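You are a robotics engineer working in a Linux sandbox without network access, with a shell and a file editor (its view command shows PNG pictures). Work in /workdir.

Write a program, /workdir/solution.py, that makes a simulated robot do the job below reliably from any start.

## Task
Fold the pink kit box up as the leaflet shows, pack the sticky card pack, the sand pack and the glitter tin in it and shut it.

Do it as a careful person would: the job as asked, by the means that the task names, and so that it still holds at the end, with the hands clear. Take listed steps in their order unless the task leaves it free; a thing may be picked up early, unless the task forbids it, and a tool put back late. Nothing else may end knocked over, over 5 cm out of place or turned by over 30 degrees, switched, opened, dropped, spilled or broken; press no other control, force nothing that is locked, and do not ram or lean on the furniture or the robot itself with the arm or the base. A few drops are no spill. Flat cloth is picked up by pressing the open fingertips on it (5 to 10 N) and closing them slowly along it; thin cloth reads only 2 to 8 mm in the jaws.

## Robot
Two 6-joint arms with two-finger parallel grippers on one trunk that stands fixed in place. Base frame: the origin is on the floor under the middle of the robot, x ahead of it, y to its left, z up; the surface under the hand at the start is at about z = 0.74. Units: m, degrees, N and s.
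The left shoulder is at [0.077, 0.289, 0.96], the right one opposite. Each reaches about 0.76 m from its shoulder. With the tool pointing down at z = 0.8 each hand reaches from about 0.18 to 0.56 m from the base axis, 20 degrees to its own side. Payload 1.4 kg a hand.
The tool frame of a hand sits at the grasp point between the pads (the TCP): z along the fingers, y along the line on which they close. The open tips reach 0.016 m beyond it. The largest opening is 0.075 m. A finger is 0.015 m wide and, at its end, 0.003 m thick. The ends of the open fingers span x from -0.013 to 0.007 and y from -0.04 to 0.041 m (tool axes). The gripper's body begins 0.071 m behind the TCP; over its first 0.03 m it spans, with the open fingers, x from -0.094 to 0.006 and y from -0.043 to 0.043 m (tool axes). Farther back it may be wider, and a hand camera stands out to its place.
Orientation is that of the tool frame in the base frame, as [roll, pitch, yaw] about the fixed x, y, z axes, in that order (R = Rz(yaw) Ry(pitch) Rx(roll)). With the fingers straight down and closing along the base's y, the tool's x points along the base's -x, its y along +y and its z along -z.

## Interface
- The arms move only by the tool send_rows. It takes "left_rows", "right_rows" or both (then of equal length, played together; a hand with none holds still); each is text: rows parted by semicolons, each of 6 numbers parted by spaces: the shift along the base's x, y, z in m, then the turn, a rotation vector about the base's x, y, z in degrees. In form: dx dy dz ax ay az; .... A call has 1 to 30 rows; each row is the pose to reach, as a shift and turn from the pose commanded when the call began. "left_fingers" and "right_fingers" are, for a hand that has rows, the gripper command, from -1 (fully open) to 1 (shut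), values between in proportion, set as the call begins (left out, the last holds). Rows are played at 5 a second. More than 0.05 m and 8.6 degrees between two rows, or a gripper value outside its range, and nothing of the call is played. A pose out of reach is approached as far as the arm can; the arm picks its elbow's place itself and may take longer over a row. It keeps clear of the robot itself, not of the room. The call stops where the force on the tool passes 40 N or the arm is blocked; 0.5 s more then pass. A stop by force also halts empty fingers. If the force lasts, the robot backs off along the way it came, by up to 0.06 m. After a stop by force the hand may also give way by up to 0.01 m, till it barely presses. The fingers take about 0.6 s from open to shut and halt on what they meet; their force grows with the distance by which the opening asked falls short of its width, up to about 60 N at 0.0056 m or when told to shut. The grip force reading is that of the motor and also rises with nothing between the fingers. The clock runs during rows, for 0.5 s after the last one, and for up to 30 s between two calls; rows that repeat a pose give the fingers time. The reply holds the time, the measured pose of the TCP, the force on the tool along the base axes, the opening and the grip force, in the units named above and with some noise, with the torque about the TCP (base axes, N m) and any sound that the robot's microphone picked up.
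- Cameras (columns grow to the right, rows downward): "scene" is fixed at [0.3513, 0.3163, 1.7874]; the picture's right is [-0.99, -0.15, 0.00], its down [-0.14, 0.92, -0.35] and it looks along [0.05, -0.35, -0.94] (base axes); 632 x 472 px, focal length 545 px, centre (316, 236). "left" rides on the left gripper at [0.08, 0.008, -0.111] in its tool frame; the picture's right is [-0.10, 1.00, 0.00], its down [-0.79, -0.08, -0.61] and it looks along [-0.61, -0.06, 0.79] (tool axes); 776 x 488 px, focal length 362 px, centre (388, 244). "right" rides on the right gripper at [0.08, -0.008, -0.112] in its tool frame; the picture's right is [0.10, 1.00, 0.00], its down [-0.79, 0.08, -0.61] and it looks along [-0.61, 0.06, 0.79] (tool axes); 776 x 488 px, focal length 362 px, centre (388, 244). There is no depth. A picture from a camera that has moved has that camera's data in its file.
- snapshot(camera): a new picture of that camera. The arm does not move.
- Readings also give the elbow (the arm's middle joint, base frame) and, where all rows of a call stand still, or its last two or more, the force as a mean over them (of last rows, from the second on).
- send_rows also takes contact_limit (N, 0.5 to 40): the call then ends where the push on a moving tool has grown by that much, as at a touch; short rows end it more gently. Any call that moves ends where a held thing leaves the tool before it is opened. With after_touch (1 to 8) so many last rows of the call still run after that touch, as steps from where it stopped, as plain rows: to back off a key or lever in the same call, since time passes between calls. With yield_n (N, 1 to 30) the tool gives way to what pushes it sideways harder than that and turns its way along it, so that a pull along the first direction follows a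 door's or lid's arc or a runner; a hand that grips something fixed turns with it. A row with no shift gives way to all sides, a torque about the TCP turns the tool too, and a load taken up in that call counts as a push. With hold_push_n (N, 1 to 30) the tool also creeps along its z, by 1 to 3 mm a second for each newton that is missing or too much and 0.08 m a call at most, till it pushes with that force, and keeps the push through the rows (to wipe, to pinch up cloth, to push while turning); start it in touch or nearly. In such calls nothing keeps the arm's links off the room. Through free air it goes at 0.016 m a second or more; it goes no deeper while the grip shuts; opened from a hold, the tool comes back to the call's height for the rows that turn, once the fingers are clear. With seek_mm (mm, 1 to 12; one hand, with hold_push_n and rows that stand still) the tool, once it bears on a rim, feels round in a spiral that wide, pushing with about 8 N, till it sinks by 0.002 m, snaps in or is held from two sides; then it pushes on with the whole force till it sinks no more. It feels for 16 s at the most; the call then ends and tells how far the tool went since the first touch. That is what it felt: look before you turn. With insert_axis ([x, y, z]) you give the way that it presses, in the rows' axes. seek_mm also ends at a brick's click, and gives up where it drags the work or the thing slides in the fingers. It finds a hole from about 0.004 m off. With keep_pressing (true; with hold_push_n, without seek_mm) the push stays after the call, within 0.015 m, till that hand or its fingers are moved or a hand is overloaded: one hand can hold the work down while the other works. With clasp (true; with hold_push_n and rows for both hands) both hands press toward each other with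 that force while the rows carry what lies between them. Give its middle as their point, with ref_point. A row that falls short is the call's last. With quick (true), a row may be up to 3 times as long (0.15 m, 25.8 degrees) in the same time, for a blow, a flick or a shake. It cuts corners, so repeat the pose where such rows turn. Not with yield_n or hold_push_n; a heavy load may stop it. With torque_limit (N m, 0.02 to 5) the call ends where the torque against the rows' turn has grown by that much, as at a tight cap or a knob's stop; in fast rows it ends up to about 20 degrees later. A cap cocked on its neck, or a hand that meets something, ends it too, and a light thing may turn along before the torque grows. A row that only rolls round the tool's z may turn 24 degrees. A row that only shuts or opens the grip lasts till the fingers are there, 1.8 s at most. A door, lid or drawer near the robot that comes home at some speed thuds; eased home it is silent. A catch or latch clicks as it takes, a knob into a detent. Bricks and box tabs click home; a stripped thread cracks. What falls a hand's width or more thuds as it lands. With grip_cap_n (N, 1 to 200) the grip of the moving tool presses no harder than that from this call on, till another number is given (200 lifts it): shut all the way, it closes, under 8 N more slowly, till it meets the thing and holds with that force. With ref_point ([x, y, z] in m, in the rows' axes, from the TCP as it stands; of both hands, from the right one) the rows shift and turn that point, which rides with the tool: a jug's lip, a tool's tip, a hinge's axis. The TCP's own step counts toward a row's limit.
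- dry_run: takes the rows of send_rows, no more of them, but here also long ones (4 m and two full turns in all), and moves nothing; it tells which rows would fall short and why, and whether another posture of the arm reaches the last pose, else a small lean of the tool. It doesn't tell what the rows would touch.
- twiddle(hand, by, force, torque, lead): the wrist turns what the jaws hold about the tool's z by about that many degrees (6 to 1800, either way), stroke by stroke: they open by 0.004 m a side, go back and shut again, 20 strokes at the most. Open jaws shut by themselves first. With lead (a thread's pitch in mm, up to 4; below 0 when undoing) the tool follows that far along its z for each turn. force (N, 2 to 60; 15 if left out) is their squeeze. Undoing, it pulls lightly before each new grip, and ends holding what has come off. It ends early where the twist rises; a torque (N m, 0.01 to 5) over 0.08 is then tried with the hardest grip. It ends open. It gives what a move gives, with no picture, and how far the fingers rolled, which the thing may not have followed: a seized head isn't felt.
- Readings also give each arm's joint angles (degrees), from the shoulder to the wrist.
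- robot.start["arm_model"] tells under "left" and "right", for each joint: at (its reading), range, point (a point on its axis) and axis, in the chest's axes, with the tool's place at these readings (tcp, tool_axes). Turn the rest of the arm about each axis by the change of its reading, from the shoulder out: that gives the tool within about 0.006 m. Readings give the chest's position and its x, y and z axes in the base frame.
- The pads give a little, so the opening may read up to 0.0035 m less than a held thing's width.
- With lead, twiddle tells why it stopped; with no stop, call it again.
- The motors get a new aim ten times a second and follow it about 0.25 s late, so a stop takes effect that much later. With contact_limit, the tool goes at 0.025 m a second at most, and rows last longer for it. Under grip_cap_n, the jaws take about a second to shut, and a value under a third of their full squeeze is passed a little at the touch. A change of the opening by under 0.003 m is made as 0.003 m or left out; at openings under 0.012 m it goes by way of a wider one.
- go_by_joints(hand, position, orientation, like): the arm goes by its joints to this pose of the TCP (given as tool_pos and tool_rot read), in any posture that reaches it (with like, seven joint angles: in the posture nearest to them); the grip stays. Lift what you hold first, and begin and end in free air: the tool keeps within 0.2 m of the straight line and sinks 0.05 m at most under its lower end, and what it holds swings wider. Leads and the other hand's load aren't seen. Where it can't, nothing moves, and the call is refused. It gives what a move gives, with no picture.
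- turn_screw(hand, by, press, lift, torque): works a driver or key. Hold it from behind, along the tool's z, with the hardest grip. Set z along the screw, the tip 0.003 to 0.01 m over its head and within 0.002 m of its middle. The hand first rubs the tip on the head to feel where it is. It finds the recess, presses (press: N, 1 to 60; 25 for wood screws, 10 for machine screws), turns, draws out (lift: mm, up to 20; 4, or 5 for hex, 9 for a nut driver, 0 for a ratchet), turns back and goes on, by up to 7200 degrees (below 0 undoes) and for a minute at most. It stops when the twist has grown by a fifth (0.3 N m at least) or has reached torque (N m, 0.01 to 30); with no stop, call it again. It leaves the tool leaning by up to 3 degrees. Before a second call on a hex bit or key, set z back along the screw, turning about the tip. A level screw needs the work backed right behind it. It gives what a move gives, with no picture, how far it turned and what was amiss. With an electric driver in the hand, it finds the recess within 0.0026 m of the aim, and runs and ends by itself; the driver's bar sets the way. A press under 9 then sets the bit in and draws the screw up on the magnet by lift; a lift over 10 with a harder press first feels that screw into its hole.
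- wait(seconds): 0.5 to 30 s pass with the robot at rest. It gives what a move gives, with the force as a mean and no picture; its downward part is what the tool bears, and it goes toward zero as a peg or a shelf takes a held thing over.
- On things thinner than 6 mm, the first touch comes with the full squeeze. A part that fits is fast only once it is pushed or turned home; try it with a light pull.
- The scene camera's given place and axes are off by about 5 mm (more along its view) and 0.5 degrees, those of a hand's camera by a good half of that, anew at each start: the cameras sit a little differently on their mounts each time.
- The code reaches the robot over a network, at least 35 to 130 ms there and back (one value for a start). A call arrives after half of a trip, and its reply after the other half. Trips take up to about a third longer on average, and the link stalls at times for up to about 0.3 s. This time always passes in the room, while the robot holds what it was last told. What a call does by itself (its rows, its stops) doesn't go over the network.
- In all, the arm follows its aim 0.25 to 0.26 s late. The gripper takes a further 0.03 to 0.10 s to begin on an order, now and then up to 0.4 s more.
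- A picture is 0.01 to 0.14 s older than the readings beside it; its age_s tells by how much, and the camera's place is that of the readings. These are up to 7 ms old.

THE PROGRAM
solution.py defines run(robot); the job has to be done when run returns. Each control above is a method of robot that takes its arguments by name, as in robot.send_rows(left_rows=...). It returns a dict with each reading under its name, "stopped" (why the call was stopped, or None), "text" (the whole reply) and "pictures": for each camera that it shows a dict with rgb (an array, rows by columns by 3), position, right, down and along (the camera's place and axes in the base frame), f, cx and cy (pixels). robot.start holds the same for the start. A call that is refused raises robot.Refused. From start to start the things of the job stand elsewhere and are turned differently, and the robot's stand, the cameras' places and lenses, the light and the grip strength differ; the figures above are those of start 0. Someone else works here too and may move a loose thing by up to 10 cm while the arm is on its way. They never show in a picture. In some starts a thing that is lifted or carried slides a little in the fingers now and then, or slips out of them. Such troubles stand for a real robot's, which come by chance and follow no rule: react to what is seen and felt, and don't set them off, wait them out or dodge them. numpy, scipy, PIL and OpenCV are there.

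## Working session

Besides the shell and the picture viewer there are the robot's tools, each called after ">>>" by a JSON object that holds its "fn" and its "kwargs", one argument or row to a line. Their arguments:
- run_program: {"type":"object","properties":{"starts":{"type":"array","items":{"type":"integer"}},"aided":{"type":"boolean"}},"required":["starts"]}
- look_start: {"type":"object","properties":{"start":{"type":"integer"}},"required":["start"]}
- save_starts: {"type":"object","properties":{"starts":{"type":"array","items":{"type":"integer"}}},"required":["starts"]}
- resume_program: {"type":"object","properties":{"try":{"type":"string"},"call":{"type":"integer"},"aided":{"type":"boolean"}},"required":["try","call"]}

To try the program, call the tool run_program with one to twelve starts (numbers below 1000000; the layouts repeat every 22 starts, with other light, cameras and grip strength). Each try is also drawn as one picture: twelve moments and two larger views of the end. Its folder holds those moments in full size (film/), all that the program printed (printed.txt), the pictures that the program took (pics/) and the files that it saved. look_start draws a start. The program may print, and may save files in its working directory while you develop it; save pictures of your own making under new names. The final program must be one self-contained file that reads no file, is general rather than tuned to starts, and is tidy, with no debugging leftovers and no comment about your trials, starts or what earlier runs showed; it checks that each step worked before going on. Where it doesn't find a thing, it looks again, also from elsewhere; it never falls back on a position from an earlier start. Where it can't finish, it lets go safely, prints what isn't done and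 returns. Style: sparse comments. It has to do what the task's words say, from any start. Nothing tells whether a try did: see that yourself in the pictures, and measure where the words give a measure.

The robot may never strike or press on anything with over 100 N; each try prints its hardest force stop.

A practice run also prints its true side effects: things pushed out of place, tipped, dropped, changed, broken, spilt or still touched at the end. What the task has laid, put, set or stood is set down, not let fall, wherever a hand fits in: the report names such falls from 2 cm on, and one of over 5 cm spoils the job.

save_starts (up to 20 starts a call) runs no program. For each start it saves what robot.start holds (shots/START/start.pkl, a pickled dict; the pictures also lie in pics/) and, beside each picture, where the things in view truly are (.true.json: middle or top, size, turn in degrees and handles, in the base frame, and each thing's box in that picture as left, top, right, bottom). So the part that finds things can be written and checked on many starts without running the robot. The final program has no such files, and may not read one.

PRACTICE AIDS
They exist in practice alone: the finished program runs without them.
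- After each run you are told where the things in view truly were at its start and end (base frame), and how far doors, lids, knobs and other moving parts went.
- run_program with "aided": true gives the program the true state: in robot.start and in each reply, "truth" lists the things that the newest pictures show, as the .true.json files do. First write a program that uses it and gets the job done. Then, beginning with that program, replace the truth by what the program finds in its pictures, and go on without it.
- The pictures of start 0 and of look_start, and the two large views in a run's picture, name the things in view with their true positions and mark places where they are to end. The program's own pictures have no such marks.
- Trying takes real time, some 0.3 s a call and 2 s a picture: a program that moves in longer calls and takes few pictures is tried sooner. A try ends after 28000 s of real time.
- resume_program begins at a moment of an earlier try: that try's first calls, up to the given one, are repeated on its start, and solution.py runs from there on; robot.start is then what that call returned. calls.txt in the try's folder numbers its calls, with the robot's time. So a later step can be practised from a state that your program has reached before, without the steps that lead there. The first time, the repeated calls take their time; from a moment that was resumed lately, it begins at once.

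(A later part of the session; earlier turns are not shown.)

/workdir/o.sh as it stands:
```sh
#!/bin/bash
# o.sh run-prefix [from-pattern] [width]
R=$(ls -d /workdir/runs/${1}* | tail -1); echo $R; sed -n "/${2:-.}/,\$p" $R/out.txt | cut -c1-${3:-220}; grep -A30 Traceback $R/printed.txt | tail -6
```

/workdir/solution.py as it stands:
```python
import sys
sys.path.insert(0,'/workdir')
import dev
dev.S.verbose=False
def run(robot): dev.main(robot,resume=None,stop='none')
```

```bash
cd /workdir; python3 sm.py 083
```

```text
## 083_start23
#62 clr  | #94 clr 
    !!! FAILED the sticky card pack has been moved clear_table:2078>park:2058>transfer:2024
    | #111 clr  | #139 clr  | #171 sides rs=38 ls=36>17 | #205 sides rs=150>85 rfe=-13 rbe=-13 | #232 sides ls=150>85 lfe=-13 lbe=-14 | #267 ears ls=85 lbe=162>91 | #289 ears rs=85 rbe=163>92 | #312 ears ls=88 lfe=150>85 | #335 ears ls=86 rs=87 rfe=143>80 | #358 front rs=88 fw=91 wt=94>80 iw=101 rfe=91 lfe=91 ls=89
    #387 roll_in:1726>fold_front STOP row 2 (left hand): the held thing left the tool (click click) | #413 raise_back bw=35 | #446 wings llw=154>89 bw=32 lf=-1 | #482 wings rlw=154>88 bw=29 | #517 flap bw=23 lf=122>69 | #568 pack  | #604 pack  | #640 pack  | #676 shut bw=91 l=90 lf=111>90 [#713 slr err -2 -1 0 wt+10 iw-10] | #714 press_lid rbe=89 bw=87 lf=88 [#716 l err -1 -1 -0 wt+10 iw-10] [#724 slr err -1 -2 0 wt+10 iw-10] | LEFT [] | END t=1026 real=1176 calls=724 rfe=90 fw=90 rs=89 wt=79 iw=100 rbe=89 lfe=90 bw=87 ls=89 lbe=91 rlw=88 l=91 llw=88 lf=88
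## 083_start24
#63 clr  | #94 clr  | #123 clr  | #152 sides rs=35>17 ls=38 | #186 sides rs=148>84 rfe=-11 rbe=-11 | #217 sides ls=149>85 lfe=-12 lbe=-13 | #240 ears ls=85 lbe=162>91 | #281 ears rs=84 rbe=163>92 | #303 ears ls=85 lfe=146>82 | #326 ears rs=85 rfe=140>79 | #349 front rs=88 iw=101 wt=94>80 fw=89 rfe=90 lfe=91 ls=90
    #376 roll_in:1726>fold_front STOP row 2 (left hand): the held thing left the tool
    #379 roll_in:1726>fold_front STOP row 2 (left hand): the held thing left the tool (click click) | #403 raise_back bw=35 | #436 wings llw=154>89 bw=32 lf=-1 | #472 wings rlw=153>88 bw=27 | #508 flap bw=24 lf=122>68 | #544 pack  | #580 pack  | #616 pack  | #652 shut bw=90 l=91 lf=110>90 [#688 slr err -2 -1 0 wt+10 iw-10] | #689 press_lid bw=87 rbe=89 [#691 l err 3 0 0 wt+10 iw-10] [#699 slr err -2 -1 0 wt+10 iw-10] | LEFT [] | END t=1016 real=1190 calls=699 iw=100 wt=79 fw=90 rfe=90 lfe=90 rs=89 ls=89 bw=87 rbe=89 lbe=91 llw=88 l=92 lf=88 rlw=88
## 083_start25
#63 clr  | #76 clr  | #108 clr  | #140 sides  | #154 sides rs=35>16 ls=39 | #188 sides ls=86>46 [#190 l err 8 2 0 ] | #208 sides rs=149>84 rbe=-12 rfe=-12 | #247 sides ls=149>85 lbe=-13 lfe=-13 | #270 ears ls=85 lbe=164>92 | #293 ears rs=85 rbe=156>89 | #316 ears ls=86 lfe=146>83 | #339 ears rs=87 rfe=135>76 | #362 front rs=88 fw=89 wt=95>80 iw=100 rfe=90 ls=88 lfe=90 [#382 lr err 2 2 -1 rfe-10]
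    #393 roll_in:1726>fold_front STOP row 2 (left hand): the held thing left the tool (click click) | #415 raise_back bw=35 | #448 wings bw=34 llw=154>89 lf=-1 | #484 wings rlw=153>88 bw=31 | #520 flap bw=23 lf=122>68 | #555 pack  | #589 pack  | #625 pack  | #661 shut bw=89 l=92 rbe=91 lf=105>88 | #698 press_lid  | LEFT [] | END t=1014 real=1187 calls=708 rs=89 rbe=90 rfe=90 bw=90 fw=89 wt=81 iw=98 ls=89 rlw=88 l=92 lbe=93 lfe=90 llw=88 lf=88
## 083_start26
#58 clr  | #89 clr  | #121 clr  | #153 sides  | #176 sides rs=24>7
    #196 lever:1643>fold_sides STOP row 12 (left hand): the force on the tool passed its limit at 40 N (t
    !!! FAILED stop fold_sides:1665>lever:1643>move:368>play:448
    | #210 sides rs=36>18 ls=38 [#220 lr err 2 3 -0 lfe+12] [#243 slr err 0 0 0 lfe+10] | #244 sides ls=87>48 [#246 l err -2 -2 -0 lfe+10] | #264 sides rs=149>84 rfe=-12 rbe=-12 | #303 sides ls=150>86 lfe=-14 lbe=-14 | #326 ears ls=86 lbe=164>92 | #349 ears rs=85 rbe=161>90 | #372 ears ls=88 lfe=151>85 | #395 ears rs=85 rfe=142>80 [#416 slr err -1 1 0 rfe+10] | #417 front rs=89 ls=90 fw=89 wt=95>79 iw=99 lfe=90 rfe=91 [#419 r err 1 1 0 rfe+10]
    #448 roll_in:1726>fold_front STOP row 2 (left hand): the held thing left the tool (click click) | #473 raise_back bw=35 | #506 wings llw=154>89 bw=32 lf=-4 | #542 wings rlw=153>89 bw=28 | #578 flap bw=24 lf=122>69 | #614 pack  | #648 pack  | #685 pack  | #721 shut wt=81 bw=89 l=90 iw=97 lf=117>90 [#757 slr err 0 0 0 l-10] | #758 press_lid  | LEFT [] | END t=1112 real=1301 calls=768 lfe=90 ls=89 fw=89 wt=82 iw=97 lbe=91 bw=87 rfe=90 rs=89 llw=88 l=90 rbe=89 rlw=87 lf=89
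## 083_start28
#62 clr  | #92 clr  | #123 clr  | #153 sides  | #167 sides ls=35>16 rs=38 | #201 sides rs=87>47 | #221 sides rs=149>85 rfe=-12 rbe=-12 [#223 r err -7 3 1 ] | #244 sides ls=150>85 lfe=-14 lbe=-14 | #279 ears ls=87 lbe=160>91 | #302 ears rs=85 rbe=163>92 | #325 ears lfe=147>83 | #348 ears rs=85 rfe=143>81 | #371 front rs=85 wt=92>53 iw=110>60 fw=90>52 lfe=96>84 ls=86 rfe=84
    #399 roll_in:1726>fold_front STOP row 2 (left hand): the held thing left the tool
    #403 roll_in:1726>fold_front STOP row 2 (left hand): the held thing left the tool
    #405 roll_in:1726>fold_front STOP row 1 (left hand): the held thing left the tool
    #407 seat_tabs:1739>roll_in STOP row 2 (right hand): the force on the tool passed its limit at 40 N (t
    !!! FAILED stop fold_front:1719>roll_in:1728>seat_tabs:1739>move:368>play:448
    [#420 slr err -1 1 -0 iw+71] | #421 front rfe=86 rs=88 lfe=85 fw=89>52 iw=111>65 wt=75>52 ls=86 [#423 r err 1 0 -0 iw+71] [#432 lr err 1 0 0 iw+71] [#459 slr err -2 1 0 wt-11 iw+26] | #460 front  | halted | END t=659 real=746 calls=460 wt=52 iw=65 lfe=84 fw=52 ls=86 rfe=84 rs=86 lbe=91 bw=0 rbe=92 l=-0 llw=1 lf=0 rlw=1
## 083_start29
#63 clr  | #95 clr  | #126 clr  | #158 sides  | #181 sides ls=34>17 rs=39 | #215 sides 
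    !!! FAILED a pose is out of the right hand's reach fold_sides:1661>stroke:1562>take:1542>reach:1278>go:1244>way:1211>solve:316
    | #219 sides 
    !!! FAILED a pose is out of the right hand's reach fold_sides:1661>stroke:1562>take:1542>reach:1278>go:1244>way:1211>solve:316
    | #223 sides 
    !!! FAILED a pose is out of the right hand's reach fold_sides:1661>stroke:1562>take:1542>reach:1278>go:1244>way:1211>solve:316
    | #227 sides 
    !!! FAILED a pose is out of the right hand's reach fold_sides:1661>stroke:1562>take:1542>reach:1278>go:1244>way:1211>solve:316
    | #231 sides  | halted | END t=344 real=341 calls=231 lfe=0 wt=-0 iw=-0 ls=17 fw=1 lbe=1 rfe=0 bw=-0 rs=39 llw=1 rbe=0 l=-0 lf=0 rlw=0
## 083_start32
#62 clr  | #94 clr  [#97 spot scp None NONE] [#102 spot scp left NONE] | #136 clr  | #167 sides  | #181 sides ls=39 rs=36>17 | #214 sides rs=149>85 rbe=-12 rfe=-12 | #252 sides ls=150>85 lbe=-14 lfe=-14 | #275 ears ls=86 lbe=161>91 | #298 ears rs=85 rbe=161>91 | #321 ears ls=86 lfe=144>81 | #344 ears rs=85 rfe=141>80 | #367 front rs=88 fw=89 wt=92>78 iw=100 ls=88 lfe=90 rfe=90
    #397 roll_in:1726>fold_front STOP row 2 (left hand): the held thing left the tool
    #399 roll_in:1726>fold_front STOP row 2 (left hand): the held thing left the tool | #423 press_tabs wt=81 (click click) | #436 raise_back bw=34 | #468 wings llw=153>89 bw=31 lf=-1 | #504 wings rlw=153>89 bw=25 | #539 flap bw=23 lf=122>68 | #575 pack  | #610 pack  | #647 pack  | #681 shut bw=88 l=90 lf=115>90 | #718 press_lid  | LEFT [] | END t=1037 real=1200 calls=728 lbe=90 ls=89 bw=90 llw=88 l=91 lfe=90 fw=89 rbe=90 rs=89 wt=80 rlw=88 rfe=90 iw=99 lf=90
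## 083_start33
#62 clr 
    #80 transfer:2035>park STOP row 8 (left hand): the held thing left the tool
    !!! FAILED stop clear_table:2078>park:2058>transfer:2035>move:368>play:448
    | #90 clr  [#98 spot sp left NONE]
    !!! FAILED the sand pack has gone from its place clear_table:2078>park:2058>transfer:2027
    | #103 clr  | #135 clr  | #166 clr  | #196 sides  | #210 sides ls=38 rs=36>17 | #244 sides rs=149>84 rbe=-12 rfe=-12 | #283 sides ls=150>85 lbe=-14 lfe=-14 | #306 ears ls=86 lbe=162>92 | #329 ears rs=85 rbe=160>91 | #352 ears lfe=146>82 | #375 ears rs=85 rfe=144>81 [#397 slr err -2 1 0 rfe+10] | #398 front rs=88 fw=91 wt=95>79 iw=99 ls=90 lfe=90 rfe=89 [#400 r err 1 -1 0 rfe+10]
    #428 roll_in:1726>fold_front STOP row 2 (left hand): the held thing left the tool
    #430 roll_in:1726>fold_front STOP row 2 (left hand): the held thing left the tool (click click) | #455 raise_back bw=35 | #488 wings iw=101 bw=30 llw=153>89 | #524 wings rlw=154>89 bw=26 | #560 flap bw=22 lf=122>68 | #595 pack  | #631 pack 
    #644 transfer:2035>pack STOP row 19 (right hand): the held thing left the tool
    !!! FAILED stop pack:2095>transfer:2035>move:368>play:448
    | #651 pack bw=28 | #687 pack  | #723 shut bw=90 l=90 lf=112>90 [#759 slr err -3 1 -0 wt+10] | #760 press_lid  [#762 l err -4 1 -0 wt+10] [#770 slr err -3 1 -0 wt+10] | LEFT [] | END t=1073 real=1224 calls=770 lbe=91 ls=89 bw=90 llw=88 lfe=90 l=91 fw=90 wt=80 rbe=90 rs=89 iw=99 rlw=88 lf=89 rfe=90
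## 083_start35
#65 clr 
    #84 transfer:2035>park STOP row 13 (left hand): the held thing left the tool
    !!! FAILED stop clear_table:2078>park:2058>transfer:2035>move:368>play:448
    | #94 clr  [#97 spot sp left NONE] | #129 clr  | #161 clr  | #193 sides  | #207 sides ls=39 rs=35>16 | #241 sides ls=88>48 | #261 sides rs=149>85 rfe=-11 rbe=-12 | #296 sides ls=150>85 lfe=-14 lbe=-14 | #323 ears ls=85 lbe=161>91 | #346 ears rs=85 rbe=159>90 | #369 ears ls=86 lfe=145>82 | #392 ears rs=85 rfe=137>77 [#414 slr err -2 1 -1 rfe+17] | #415 front rs=88 fw=91 wt=96>80 iw=100 lfe=92 ls=90 rfe=91 [#417 r err 0 2 -1 rfe+17] [#426 lr err 2 1 -0 rfe+17]
    #446 roll_in:1726>fold_front STOP row 2 (left hand): the held thing left the tool (click click) | #471 raise_back bw=35 | #500 wings llw=154>89 bw=35 lf=-4 | #536 wings rlw=153>88 bw=31 | #572 flap bw=24 lf=122>68 | #608 pack  | #643 pack  | #680 pack  | #716 shut iw=98 bw=88 l=90 lf=116>90 | #753 press_lid  | LEFT [] | END t=1121 real=1278 calls=763 lfe=90 ls=89 fw=89 wt=81 iw=98 lbe=91 bw=90 rfe=90 rs=89 llw=87 rbe=90 rlw=88 l=91 lf=89
## 083_start36
#63 clr  | #94 clr  | #126 clr  | #139 sides rs=39 ls=35>17 | #172 sides rs=150>85 rbe=-13 rfe=-13 | #198 sides ls=150>86 lfe=-14 lbe=-14 | #233 ears ls=86 lbe=159>90 | #256 ears rs=87 rbe=163>92 | #279 ears ls=86 lfe=148>84 | #301 ears rs=87 rfe=148>84 | #324 front rs=88 wt=95>80 iw=100 fw=91 rfe=91 lfe=91 ls=89
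    #353 roll_in:1726>fold_front STOP row 2 (left hand): the held thing left the tool (click click) | #378 raise_back bw=35 | #407 wings llw=154>90 bw=32 lf=-1 | #443 wings rlw=153>88 bw=26 | #479 flap bw=22 lf=122>68 | #515 pack  | #551 pack  | #586 pack  | #622 shut bw=91 l=91 lf=115>89 | #659 press_lid  | LEFT [] | END t=1019 real=1125 calls=669 rlw=88 rbe=91 wt=80 iw=99 fw=89 rfe=90 rs=89 lfe=91 ls=89 bw=89 lbe=90 l=92 llw=88 lf=88
## 083_start42
#63 clr  | #96 clr  | #128 clr  | #160 sides  | #174 sides ls=35>17 rs=38 | #207 sides rs=150>85 rbe=-13 rfe=-13 | #233 sides ls=150>85 lbe=-14 lfe=-14 | #268 ears ls=86 lbe=163>92 | #291 ears rs=85 rbe=162>91 | #313 ears ls=86 lfe=146>83 | #336 ears rs=86 rfe=146>83 | #359 front rs=89 fw=88 wt=94>80 iw=100 ls=88 lfe=90 rfe=90
    #388 roll_in:1726>fold_front STOP row 2 (left hand): the held thing left the tool
    #390 roll_in:1726>fold_front STOP row 2 (left hand): the held thing left the tool (click click) | #414 raise_back bw=35 | #443 wings llw=153>89 bw=32 lf=-1 | #479 wings rlw=154>89 bw=27 | #515 flap bw=23 lf=122>69 | #551 pack  | #587 pack  | #624 pack  | #660 shut fw=91 bw=87 l=91 lf=112>89 lbe=89 | #697 press_lid l=94 lf=86 | LEFT [] | END t=1114 real=1279 calls=707 lbe=89 llw=88 bw=87 l=94 ls=89 lf=86 rlw=88 rbe=89 rs=89 lfe=90 fw=89 rfe=90 wt=80 iw=99
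## 083_start43
#65 clr  | #95 clr  | #125 clr  | #157 sides  | #171 sides rs=38 ls=36>17 | #205 sides rs=150>85 rbe=-13 rfe=-13 | #231 sides ls=150>85 lbe=-14 lfe=-14 | #266 ears ls=86 lbe=163>92 | #289 ears rs=85 rbe=161>91 | #312 ears ls=86 lfe=150>85 | #335 ears rs=85 rfe=141>80 | #358 front rs=88 fw=89 wt=95>71 iw=109 rfe=90 lfe=90 ls=89
    #389 roll_in:1726>fold_front STOP row 2 (left hand): the held thing left the tool | #415 press_tabs iw=107 | #432 press_tabs iw=105 | LEFT ['press its tabs home', 'raise the back wall', 'fold the wings', 'fold the flap', 'pack the items', 'shut the lid', 'press the lid home'] | END t=660 real=712 calls=448 rs=88 rbe=91 rfe=90 bw=-0 rlw=1 fw=90 wt=70 l=0 iw=106 ls=88 lbe=92 llw=1 lfe=90 lf=-0
```

```bash
cd /workdir && ./o.sh 083_start28 "=== #371" 200 | cut -c1-200; ./o.sh 083_start43 "=== #358" 200
```

```text
/workdir/runs/083_start28
=== #371 fold_front  t=552 real=587 [424 -14 -179]
#373 look r 0.99 moved[3 0] -0.2 err[1 1] -1  
#378 grip:383>pinch R e[-2 -1 1] F[-1 -1 -4] g2.0 BOX=[425 -15 742 -180 0]
#379 take:1548>fold_front R e[-3 -1 1] F[1 -1 -10] g2.0 rs=88
#382 look lr 0.97 moved[0 0] -0.4 err[3 0] 0  
#383 lift_under:1692>raise_front R e[-3 -2 0] F[1 1 2] g2.0 BOX=[424 -15 764 -180 12] rs=76 bw=-1
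#384 lift_under:1693>raise_front L e[3 1 1] F[-1 0 0] g0.0 BOX=[421 -17 763 -180 12]
#388 lift_under:1696>raise_front R e[3 1 -1] F[0 2 -3] g2.0 BOX=[421 -18 742 -180 0] wt=3 iw=3 fw=6 rs=88
#389 raise_front:1711>fold_front L e[2 2 0] F[-1 3 -1] g0.0 wt=7 iw=6 lfe=88 fw=82 ls=84 rfe=89
#391 look lr 0.90 moved[3 6] -0.6 err[2 2] -0 iw+5 lfe-7 rfe-8  
#392 roll_in:1726>fold_front L e[1 6 2] F[0 1 2] g16.0 fw=90
#393 roll_in:1726>fold_front L e[3 4 1] F[0 3 -2] g30.9 wt=12 iw=9 lfe=91
#394 roll_in:1726>fold_front L e[3 5 4] F[0 3 -5] g46.1 wt=20 iw=13
#395 roll_in:1726>fold_front L e[3 4 1] F[0 2 -6] g58.5 wt=34
#396 roll_in:1726>fold_front L e[2 3 0] F[0 0 -7] g58.4 wt=50 lfe=94
#397 roll_in:1726>fold_front L e[0 2 -3] F[1 0 -7] g55.6 wt=67 lfe=96
#398 roll_in:1726>fold_front L e[1 -2 -6] F[0 -1 -5] g49.0 wt=87 lfe=93 fw=87 ls=89
#399 roll_in:1726>fold_front L e[2 -1 -3] F[0 2 -7] g41.5 iw=24 lfe=90 fw=89 rfe=92 STOP row 2 (left hand): the held thing left the tool
#401 roll_in:1726>fold_front L e[3 0 -3] F[-1 0 -2] g34.8 wt=92 iw=31
#402 roll_in:1726>fold_front L e[2 -1 -4] F[-1 0 -3] g29.1 iw=47
#403 roll_in:1726>fold_front L e[3 -1 -3] F[-1 3 -3] g21.1 iw=64 rfe=90 STOP row 2 (left hand): the held thing left the tool
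#405 roll_in:1726>fold_front L e[1 -1 -1] F[-1 4 -2] g17.2 wt=73 iw=94 STOP row 1 (left hand): the held thing left the tool
#406 roll_in:1726>fold_front L e[1 0 -1] F[-1 4 -4] g15.7 R e[2 1 0] F[0 0 -7] g2.0 wt=75
#407 seat_tabs:1739>roll_in L e[0 1 1] F[0 -1 0] g8.7 wt=70 iw=110 STOP row 2 (right hand): the force on the tool passed its limit at 40 N (the readings
!!! FAILED stopped in row 2 (right hand): the force on the tool passed its limit at 40 N (the readings are from after the stop); the commanded pose is now the measured one fold_front:1719>roll_in:1728
#409 grip:383>let_go L e[0 0 0] F[0 0 0] g30.8 iw=87
#410 let_go:1317 L e[-2 2 -2] F[1 -1 1] g30.7 wt=53 iw=60 lfe=84 fw=52 ls=86 rfe=86
#412 grip:383>let_go R e[2 1 -1] F[0 1 3] g24.1 rfe=84 rs=85
#420 look slr 0.92 moved[-5 -1] -0.6 err[-1 1] -0 wt+5 iw+71  
=== #421 fold_front  t=610 real=671 [423 -19 179]
#423 look r 0.96 moved[2 -1] -0.3 err[1 0] -0 iw+71 wt+4  
#429 take:1548>fold_front R e[0 -1 -1] F[1 2 -4] g2.1 rfe=86 rs=88
#432 look lr 0.83 moved[2 0] -0.3 err[1 0] 0 wt+4 iw+71 rfe-5  
#433 raise_front:1704>fold_front L e[2 1 3] F[-1 4 0] g61.9 lfe=91 fw=88 rfe=89
#434 roll_in:1726>fold_front L e[-1 0 -4] F[1 -1 -4] g41.1 BOX=[423 -22 741 177 0] iw=71 lfe=89 fw=81
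#435 roll_in:1726>fold_front L e[0 1 -3] F[0 0 -4] g35.7 wt=55 iw=78 fw=83 ls=88
#436 roll_in:1726>fold_front L e[-1 3 -5] F[0 -1 -1] g28.9 wt=66 fw=86
#437 roll_in:1726>fold_front L e[0 5 -4] F[0 0 2] g22.9 wt=70 iw=86
#438 roll_in:1726>fold_front L e[0 5 -3] F[-1 2 5] g15.3 wt=75 iw=95 fw=89
#439 seat_tabs:1739>roll_in L e[-1 3 2] F[0 0 0] g8.7 wt=69 iw=111
#450 grip:383>release L e[0 4 1] F[0 -1 1] g29.6 iw=91
#451 release:1304>roll_in L e[-4 0 -2] F[1 0 6] g29.6 wt=52 iw=65 lfe=85 fw=52 rfe=86
#453 grip:383>release R e[1 0 0] F[-1 -3 -6] g26.1 ls=86
#459 look slr 0.93 moved[-3 3] -0.1 err[-2 1] 0 wt-11 iw+26 rfe-4  
=== #460 fold_front  t=659 real=746 [423 -20 178]
halted
END t=659 real=746 calls=460 wt=52 iw=65 lfe=84 fw=52 ls=86 rfe=84 rs=86 lbe=91 bw=0 rbe=92 l=-0 llw=1 lf=0 rlw=1
/workdir/runs/083_start43
=== #358 fold_front  t=546 real=559 [423 -19 -180]
#360 look r 0.98 moved[2 1] -0.2 err[1 3] -1  
#366 take:1548>fold_front R e[-2 -2 0] F[2 4 0] g2.0 rs=87
#369 look lr 0.96 moved[0 -1] -0.0 err[2 2] -1  
#370 lift_under:1692>raise_front R e[-4 -2 -1] F[2 2 4] g2.0 BOX=[425 -15 764 -180 12] rs=76
#371 lift_under:1693>raise_front L e[0 1 2] F[0 0 -1] g0.0 BOX=[422 -17 763 -180 12]
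#375 lift_under:1696>raise_front R e[2 0 -1] F[1 1 -4] g2.0 BOX=[424 -19 742 -180 0] rs=88 fw=7 wt=4 iw=3
#376 raise_front:1711>fold_front L e[4 2 2] F[-2 3 0] g0.0 rfe=89 fw=82 wt=7 iw=6 lfe=88
#378 look lr 0.95 moved[1 6] -0.5 err[1 3] -1 rfe-7  
#379 roll_in:1726>fold_front L e[2 5 3] F[0 2 2] g16.0 fw=89
#380 roll_in:1726>fold_front L e[3 4 2] F[-1 4 -1] g30.9 wt=11 iw=8 lfe=91
#381 roll_in:1726>fold_front L e[4 4 4] F[-1 3 -4] g46.1 wt=20 iw=13
#382 roll_in:1726>fold_front L e[3 4 1] F[-1 1 -5] g58.5 wt=35
#383 roll_in:1726>fold_front L e[3 3 0] F[-1 -1 -5] g58.5 wt=50 lfe=94
#384 roll_in:1726>fold_front L e[2 2 -2] F[0 0 -7] g55.8 wt=66
#385 roll_in:1726>fold_front L e[2 -2 -6] F[0 -1 -5] g49.0 wt=86 ls=89
#386 roll_in:1726>fold_front L e[3 0 -2] F[-1 1 -6] g41.1 rfe=92 wt=89
#387 roll_in:1726>fold_front L e[4 0 -1] F[-1 2 -5] g34.5 wt=93 iw=27
#388 roll_in:1726>fold_front L e[4 -1 -1] F[-1 2 -6] g27.0 iw=45
#389 roll_in:1726>fold_front L e[4 -1 -1] F[-1 3 0] g21.4 rfe=90 wt=95 iw=60 lfe=90 STOP row 2 (left hand): the held thing left the tool
#391 roll_in:1726>fold_front L e[4 2 1] F[-1 5 0] g18.2 wt=90 iw=70
#392 seat_tabs:1739>roll_in L e[1 3 3] F[0 0 5] g17.3 wt=88 iw=74
#393 grip:383>seat_tabs L e[0 3 3] F[0 0 4] g16.3 wt=84 iw=80
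#394 seat_tabs:1739>roll_in L e[0 0 6] F[0 1 3] g8.7 wt=71 iw=109
#414 look slr 0.98 moved[-5 -2] -0.3 err[-2 2] 0 wt+6 iw-9  
=== #415 press_tabs  t=615 real=668 [424 -23 179]
#417 look l 0.91 moved[3 -1] -0.4 err[1 1] -0 wt+6 iw-9  
#423 press_tabs:1768 L e[2 -2 0] F[0 1 -18] g0.0 iw=107
#431 look slr 0.97 moved[-1 1] 0.3 err[0 2] 0 wt+5 iw-8  
=== #432 press_tabs  t=639 real=691 [422 -23 179]
#434 look l 0.86 moved[0 -2] -0.4 err[0 0] -0 wt+5 iw-8  
#443 press_tabs:1768 L e[4 -2 -2] F[-1 0 -26] g0.0 iw=105
#448 look slr 0.97 moved[0 2] 0.4 err[0 2] 0 wt+4 iw-7  
LEFT ['press its tabs home', 'raise the back wall', 'fold the wings', 'fold the flap', 'pack the items', 'shut the lid', 'press the lid home']
END t=660 real=712 calls=448 rs=88 rbe=91 rfe=90 bw=-0 rlw=1 fw=90 wt=70 l=0 iw=106 ls=88 lbe=92 llw=1 lfe=90 lf=-0
```

```bash
cd /workdir && ./o.sh 083_start26 "=== #176" 200 | head -14; for s in 23 24 26 25; do ./o.sh 083_start$s "press_home.*shut" 170 | grep -v "^END\|^LEFT\|^/work"; done
```

```text
/workdir/runs/083_start26
=== #176 fold_sides  t=262 real=233 [443 -27 -39]
#178 look r 0.94 moved[0 -1] -0.0 err[0 -1] -0  
#186 look lr 0.90 moved[1 0] -0.0 err[1 -1] -0  
#193 lever:1637>fold_sides L e[0 -1 0] F[8 1 1] g74.8 R e[-2 1 -1] F[-2 -1 -15] g0.0 BOX=[449 -36 774 -39 25] ls=5 bw=7 rs=24
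#195 lever:1640>fold_sides L e[-3 -1 -1] F[0 2 4] g74.4 R e[-1 2 -1] F[0 -1 -16] g0.0 BOX=[444 -31 748 -39 5] ls=1 bw=0 rs=5
#196 lever:1643>fold_sides L e[-69 -2 -92] F[35 -20 -25] g74.4 q[27 30 140 -28 69 80] miss[ -1.8   8.9  18.  -25.4  -1.4  -1.7] STOP row 12 (left hand): the force on the tool passed its limit at 40 N 
!!! FAILED stopped in row 12 (left hand): the force on the tool passed its limit at 40 N (the readings are from after the stop); the commanded pose is now the measured one fold_sides:1665>lever:1643>m
#202 let_go:1317 R e[-1 1 -4] F[0 -2 6] g22.0 BOX=[443 -33 742 -39 0] rs=7
#209 look slr 0.94 moved[1 0] -0.0 err[1 0] -0 rs-4  
=== #210 fold_sides  t=313 real=280 [443 -29 -39]
#212 look r 0.92 moved[0 -1] 0.1 err[1 -1] -0  
#216 land:1288>lever R e[-1 2 6] F[1 1 -8] g0.0 BOX=[444 -34 748 -39 5] rs=5
#220 look lr 0.35 moved[2 4] -0.2 err[2 3] -0 lfe+12  
#705 press_home:1859>shut L e[-1 -1 -4] F[-1 -1 5] g42.2 l=90 lf=90
#713 look slr 0.99 moved[-1 -8] 1.2 err[-2 -1] 0 wt+10 iw-10  
=== #714 press_lid  t=1011 real=1159 [411 -3 -179]
#715 go:1244>reach L e[3 -3 -3] F[-4 1 19] g0.0
#716 look l 0.89 moved[1 0] -0.2 err[-1 -1] -0 wt+10 iw-10  
#720 press_lid:1869 L e[-1 -1 -6] F[-2 0 16] g0.0 rbe=89 bw=87 lf=88
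#724 look slr 0.98 moved[-1 -1] 0.5 err[-1 -2] 0 wt+10 iw-10  
#680 press_home:1859>shut L e[0 1 -3] F[0 -1 3] g42.0 bw=90 l=91 lf=90
#688 look slr 0.98 moved[-2 -10] 1.1 err[-2 -1] 0 wt+10 iw-10  
=== #689 press_lid  t=1001 real=1173 [414 -1 -179]
#691 look l 0.90 moved[5 1] 0.1 err[3 0] 0 wt+10 iw-10  
#695 press_lid:1869 L e[-1 -1 -3] F[0 -1 8] g0.0 bw=87 rbe=89
#699 look slr 0.98 moved[-5 -1] 0.2 err[-2 -1] 0 wt+10 iw-10  
#749 press_home:1859>shut L e[-1 2 -2] F[-1 -2 2] g42.4 l=90 lf=90
#757 look slr 0.97 moved[3 -7] 1.2 err[0 0] 0 wt+7 bw+8 iw-7 l-10  
=== #758 press_lid  t=1097 real=1285 [413 -6 -180]
#760 look l 0.90 moved[-1 0] 0.5 err[-1 1] 1 wt+7 l-4 iw-7  
#768 look slr 0.99 moved[1 -1] -0.1 err[0 0] 1 wt+7 iw-7  
#689 press_home:1859>shut L e[-1 1 -5] F[-1 -2 7] g42.0 l=92 lf=88
#697 look slr 0.97 moved[-6 -3] 0.5 err[-1 0] -0 wt+8 iw-8 l-4  
=== #698 press_lid  t=998 real=1173 [415 -5 -179]
#700 look l 0.90 moved[0 0] 0.4 err[-1 0] -0 wt+8 l-4 iw-8  
#708 look slr 0.97 moved[0 1] -0.2 err[-1 0] -0 wt+8 iw-8 l-5  
```

```bash
cd /workdir && ls && wc -l src/*.py && cat r.sh x.sh o.sh build.py
```

```text
__pycache__
blank.py
build.py
core.py
dev.py
dev_old.py
dev_v2.py
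feas.py
film.py
kin.py
kit.py
mock.py
model.py
o.sh
old
pics
poses.py
r.sh
runs
shots
sm.py
solution.py
src
start0
steps.py
tmp
tools_m.py
vis.py
x.sh
   475 src/a_arm.py
   146 src/b_box.py
   258 src/c_eye.py
   163 src/d_poses.py
   131 src/e_sight.py
   205 src/f_bench.py
   499 src/g_fold.py
   267 src/h_pack.py
  2144 total
#!/bin/bash
# r.sh run call [stop] [verbose] : write the dev stub
cd /workdir; python3 build.py
if [ "$1" = "-" ]; then R=None; else R="('$1',$2)"; fi
cat > solution.py <<X
import sys
sys.path.insert(0,'/workdir')
import dev
dev.S.verbose=${4:-False}
def run(robot): dev.main(robot,resume=$R,stop='${3:-none}')
X
#!/bin/bash
# x.sh module run call [verbose]: stub that runs an experiment
cd /workdir; python3 build.py
cat > solution.py <<Y
import sys
sys.path.insert(0,'/workdir');sys.path.insert(0,'/workdir/tmp')
import dev,$1
dev.S.verbose=${4:-False}
def run(robot): dev.main(robot,resume=('$2',$3),then=$1.then)
Y
#!/bin/bash
# o.sh run-prefix [from-pattern] [width]
R=$(ls -d /workdir/runs/${1}* | tail -1); echo $R; sed -n "/${2:-.}/,\$p" $R/out.txt | cut -c1-${3:-220}; grep -A30 Traceback $R/printed.txt | tail -6
import glob,sys
def text(): return ''.join(open(f).read() for f in sorted(glob.glob('/workdir/src/[a-z]_*.py')))
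if __name__=='__main__':
    open('/workdir/kit.py','w').write(text())
    if 'final' in sys.argv: open('/workdir/solution.py','w').write(text())
```

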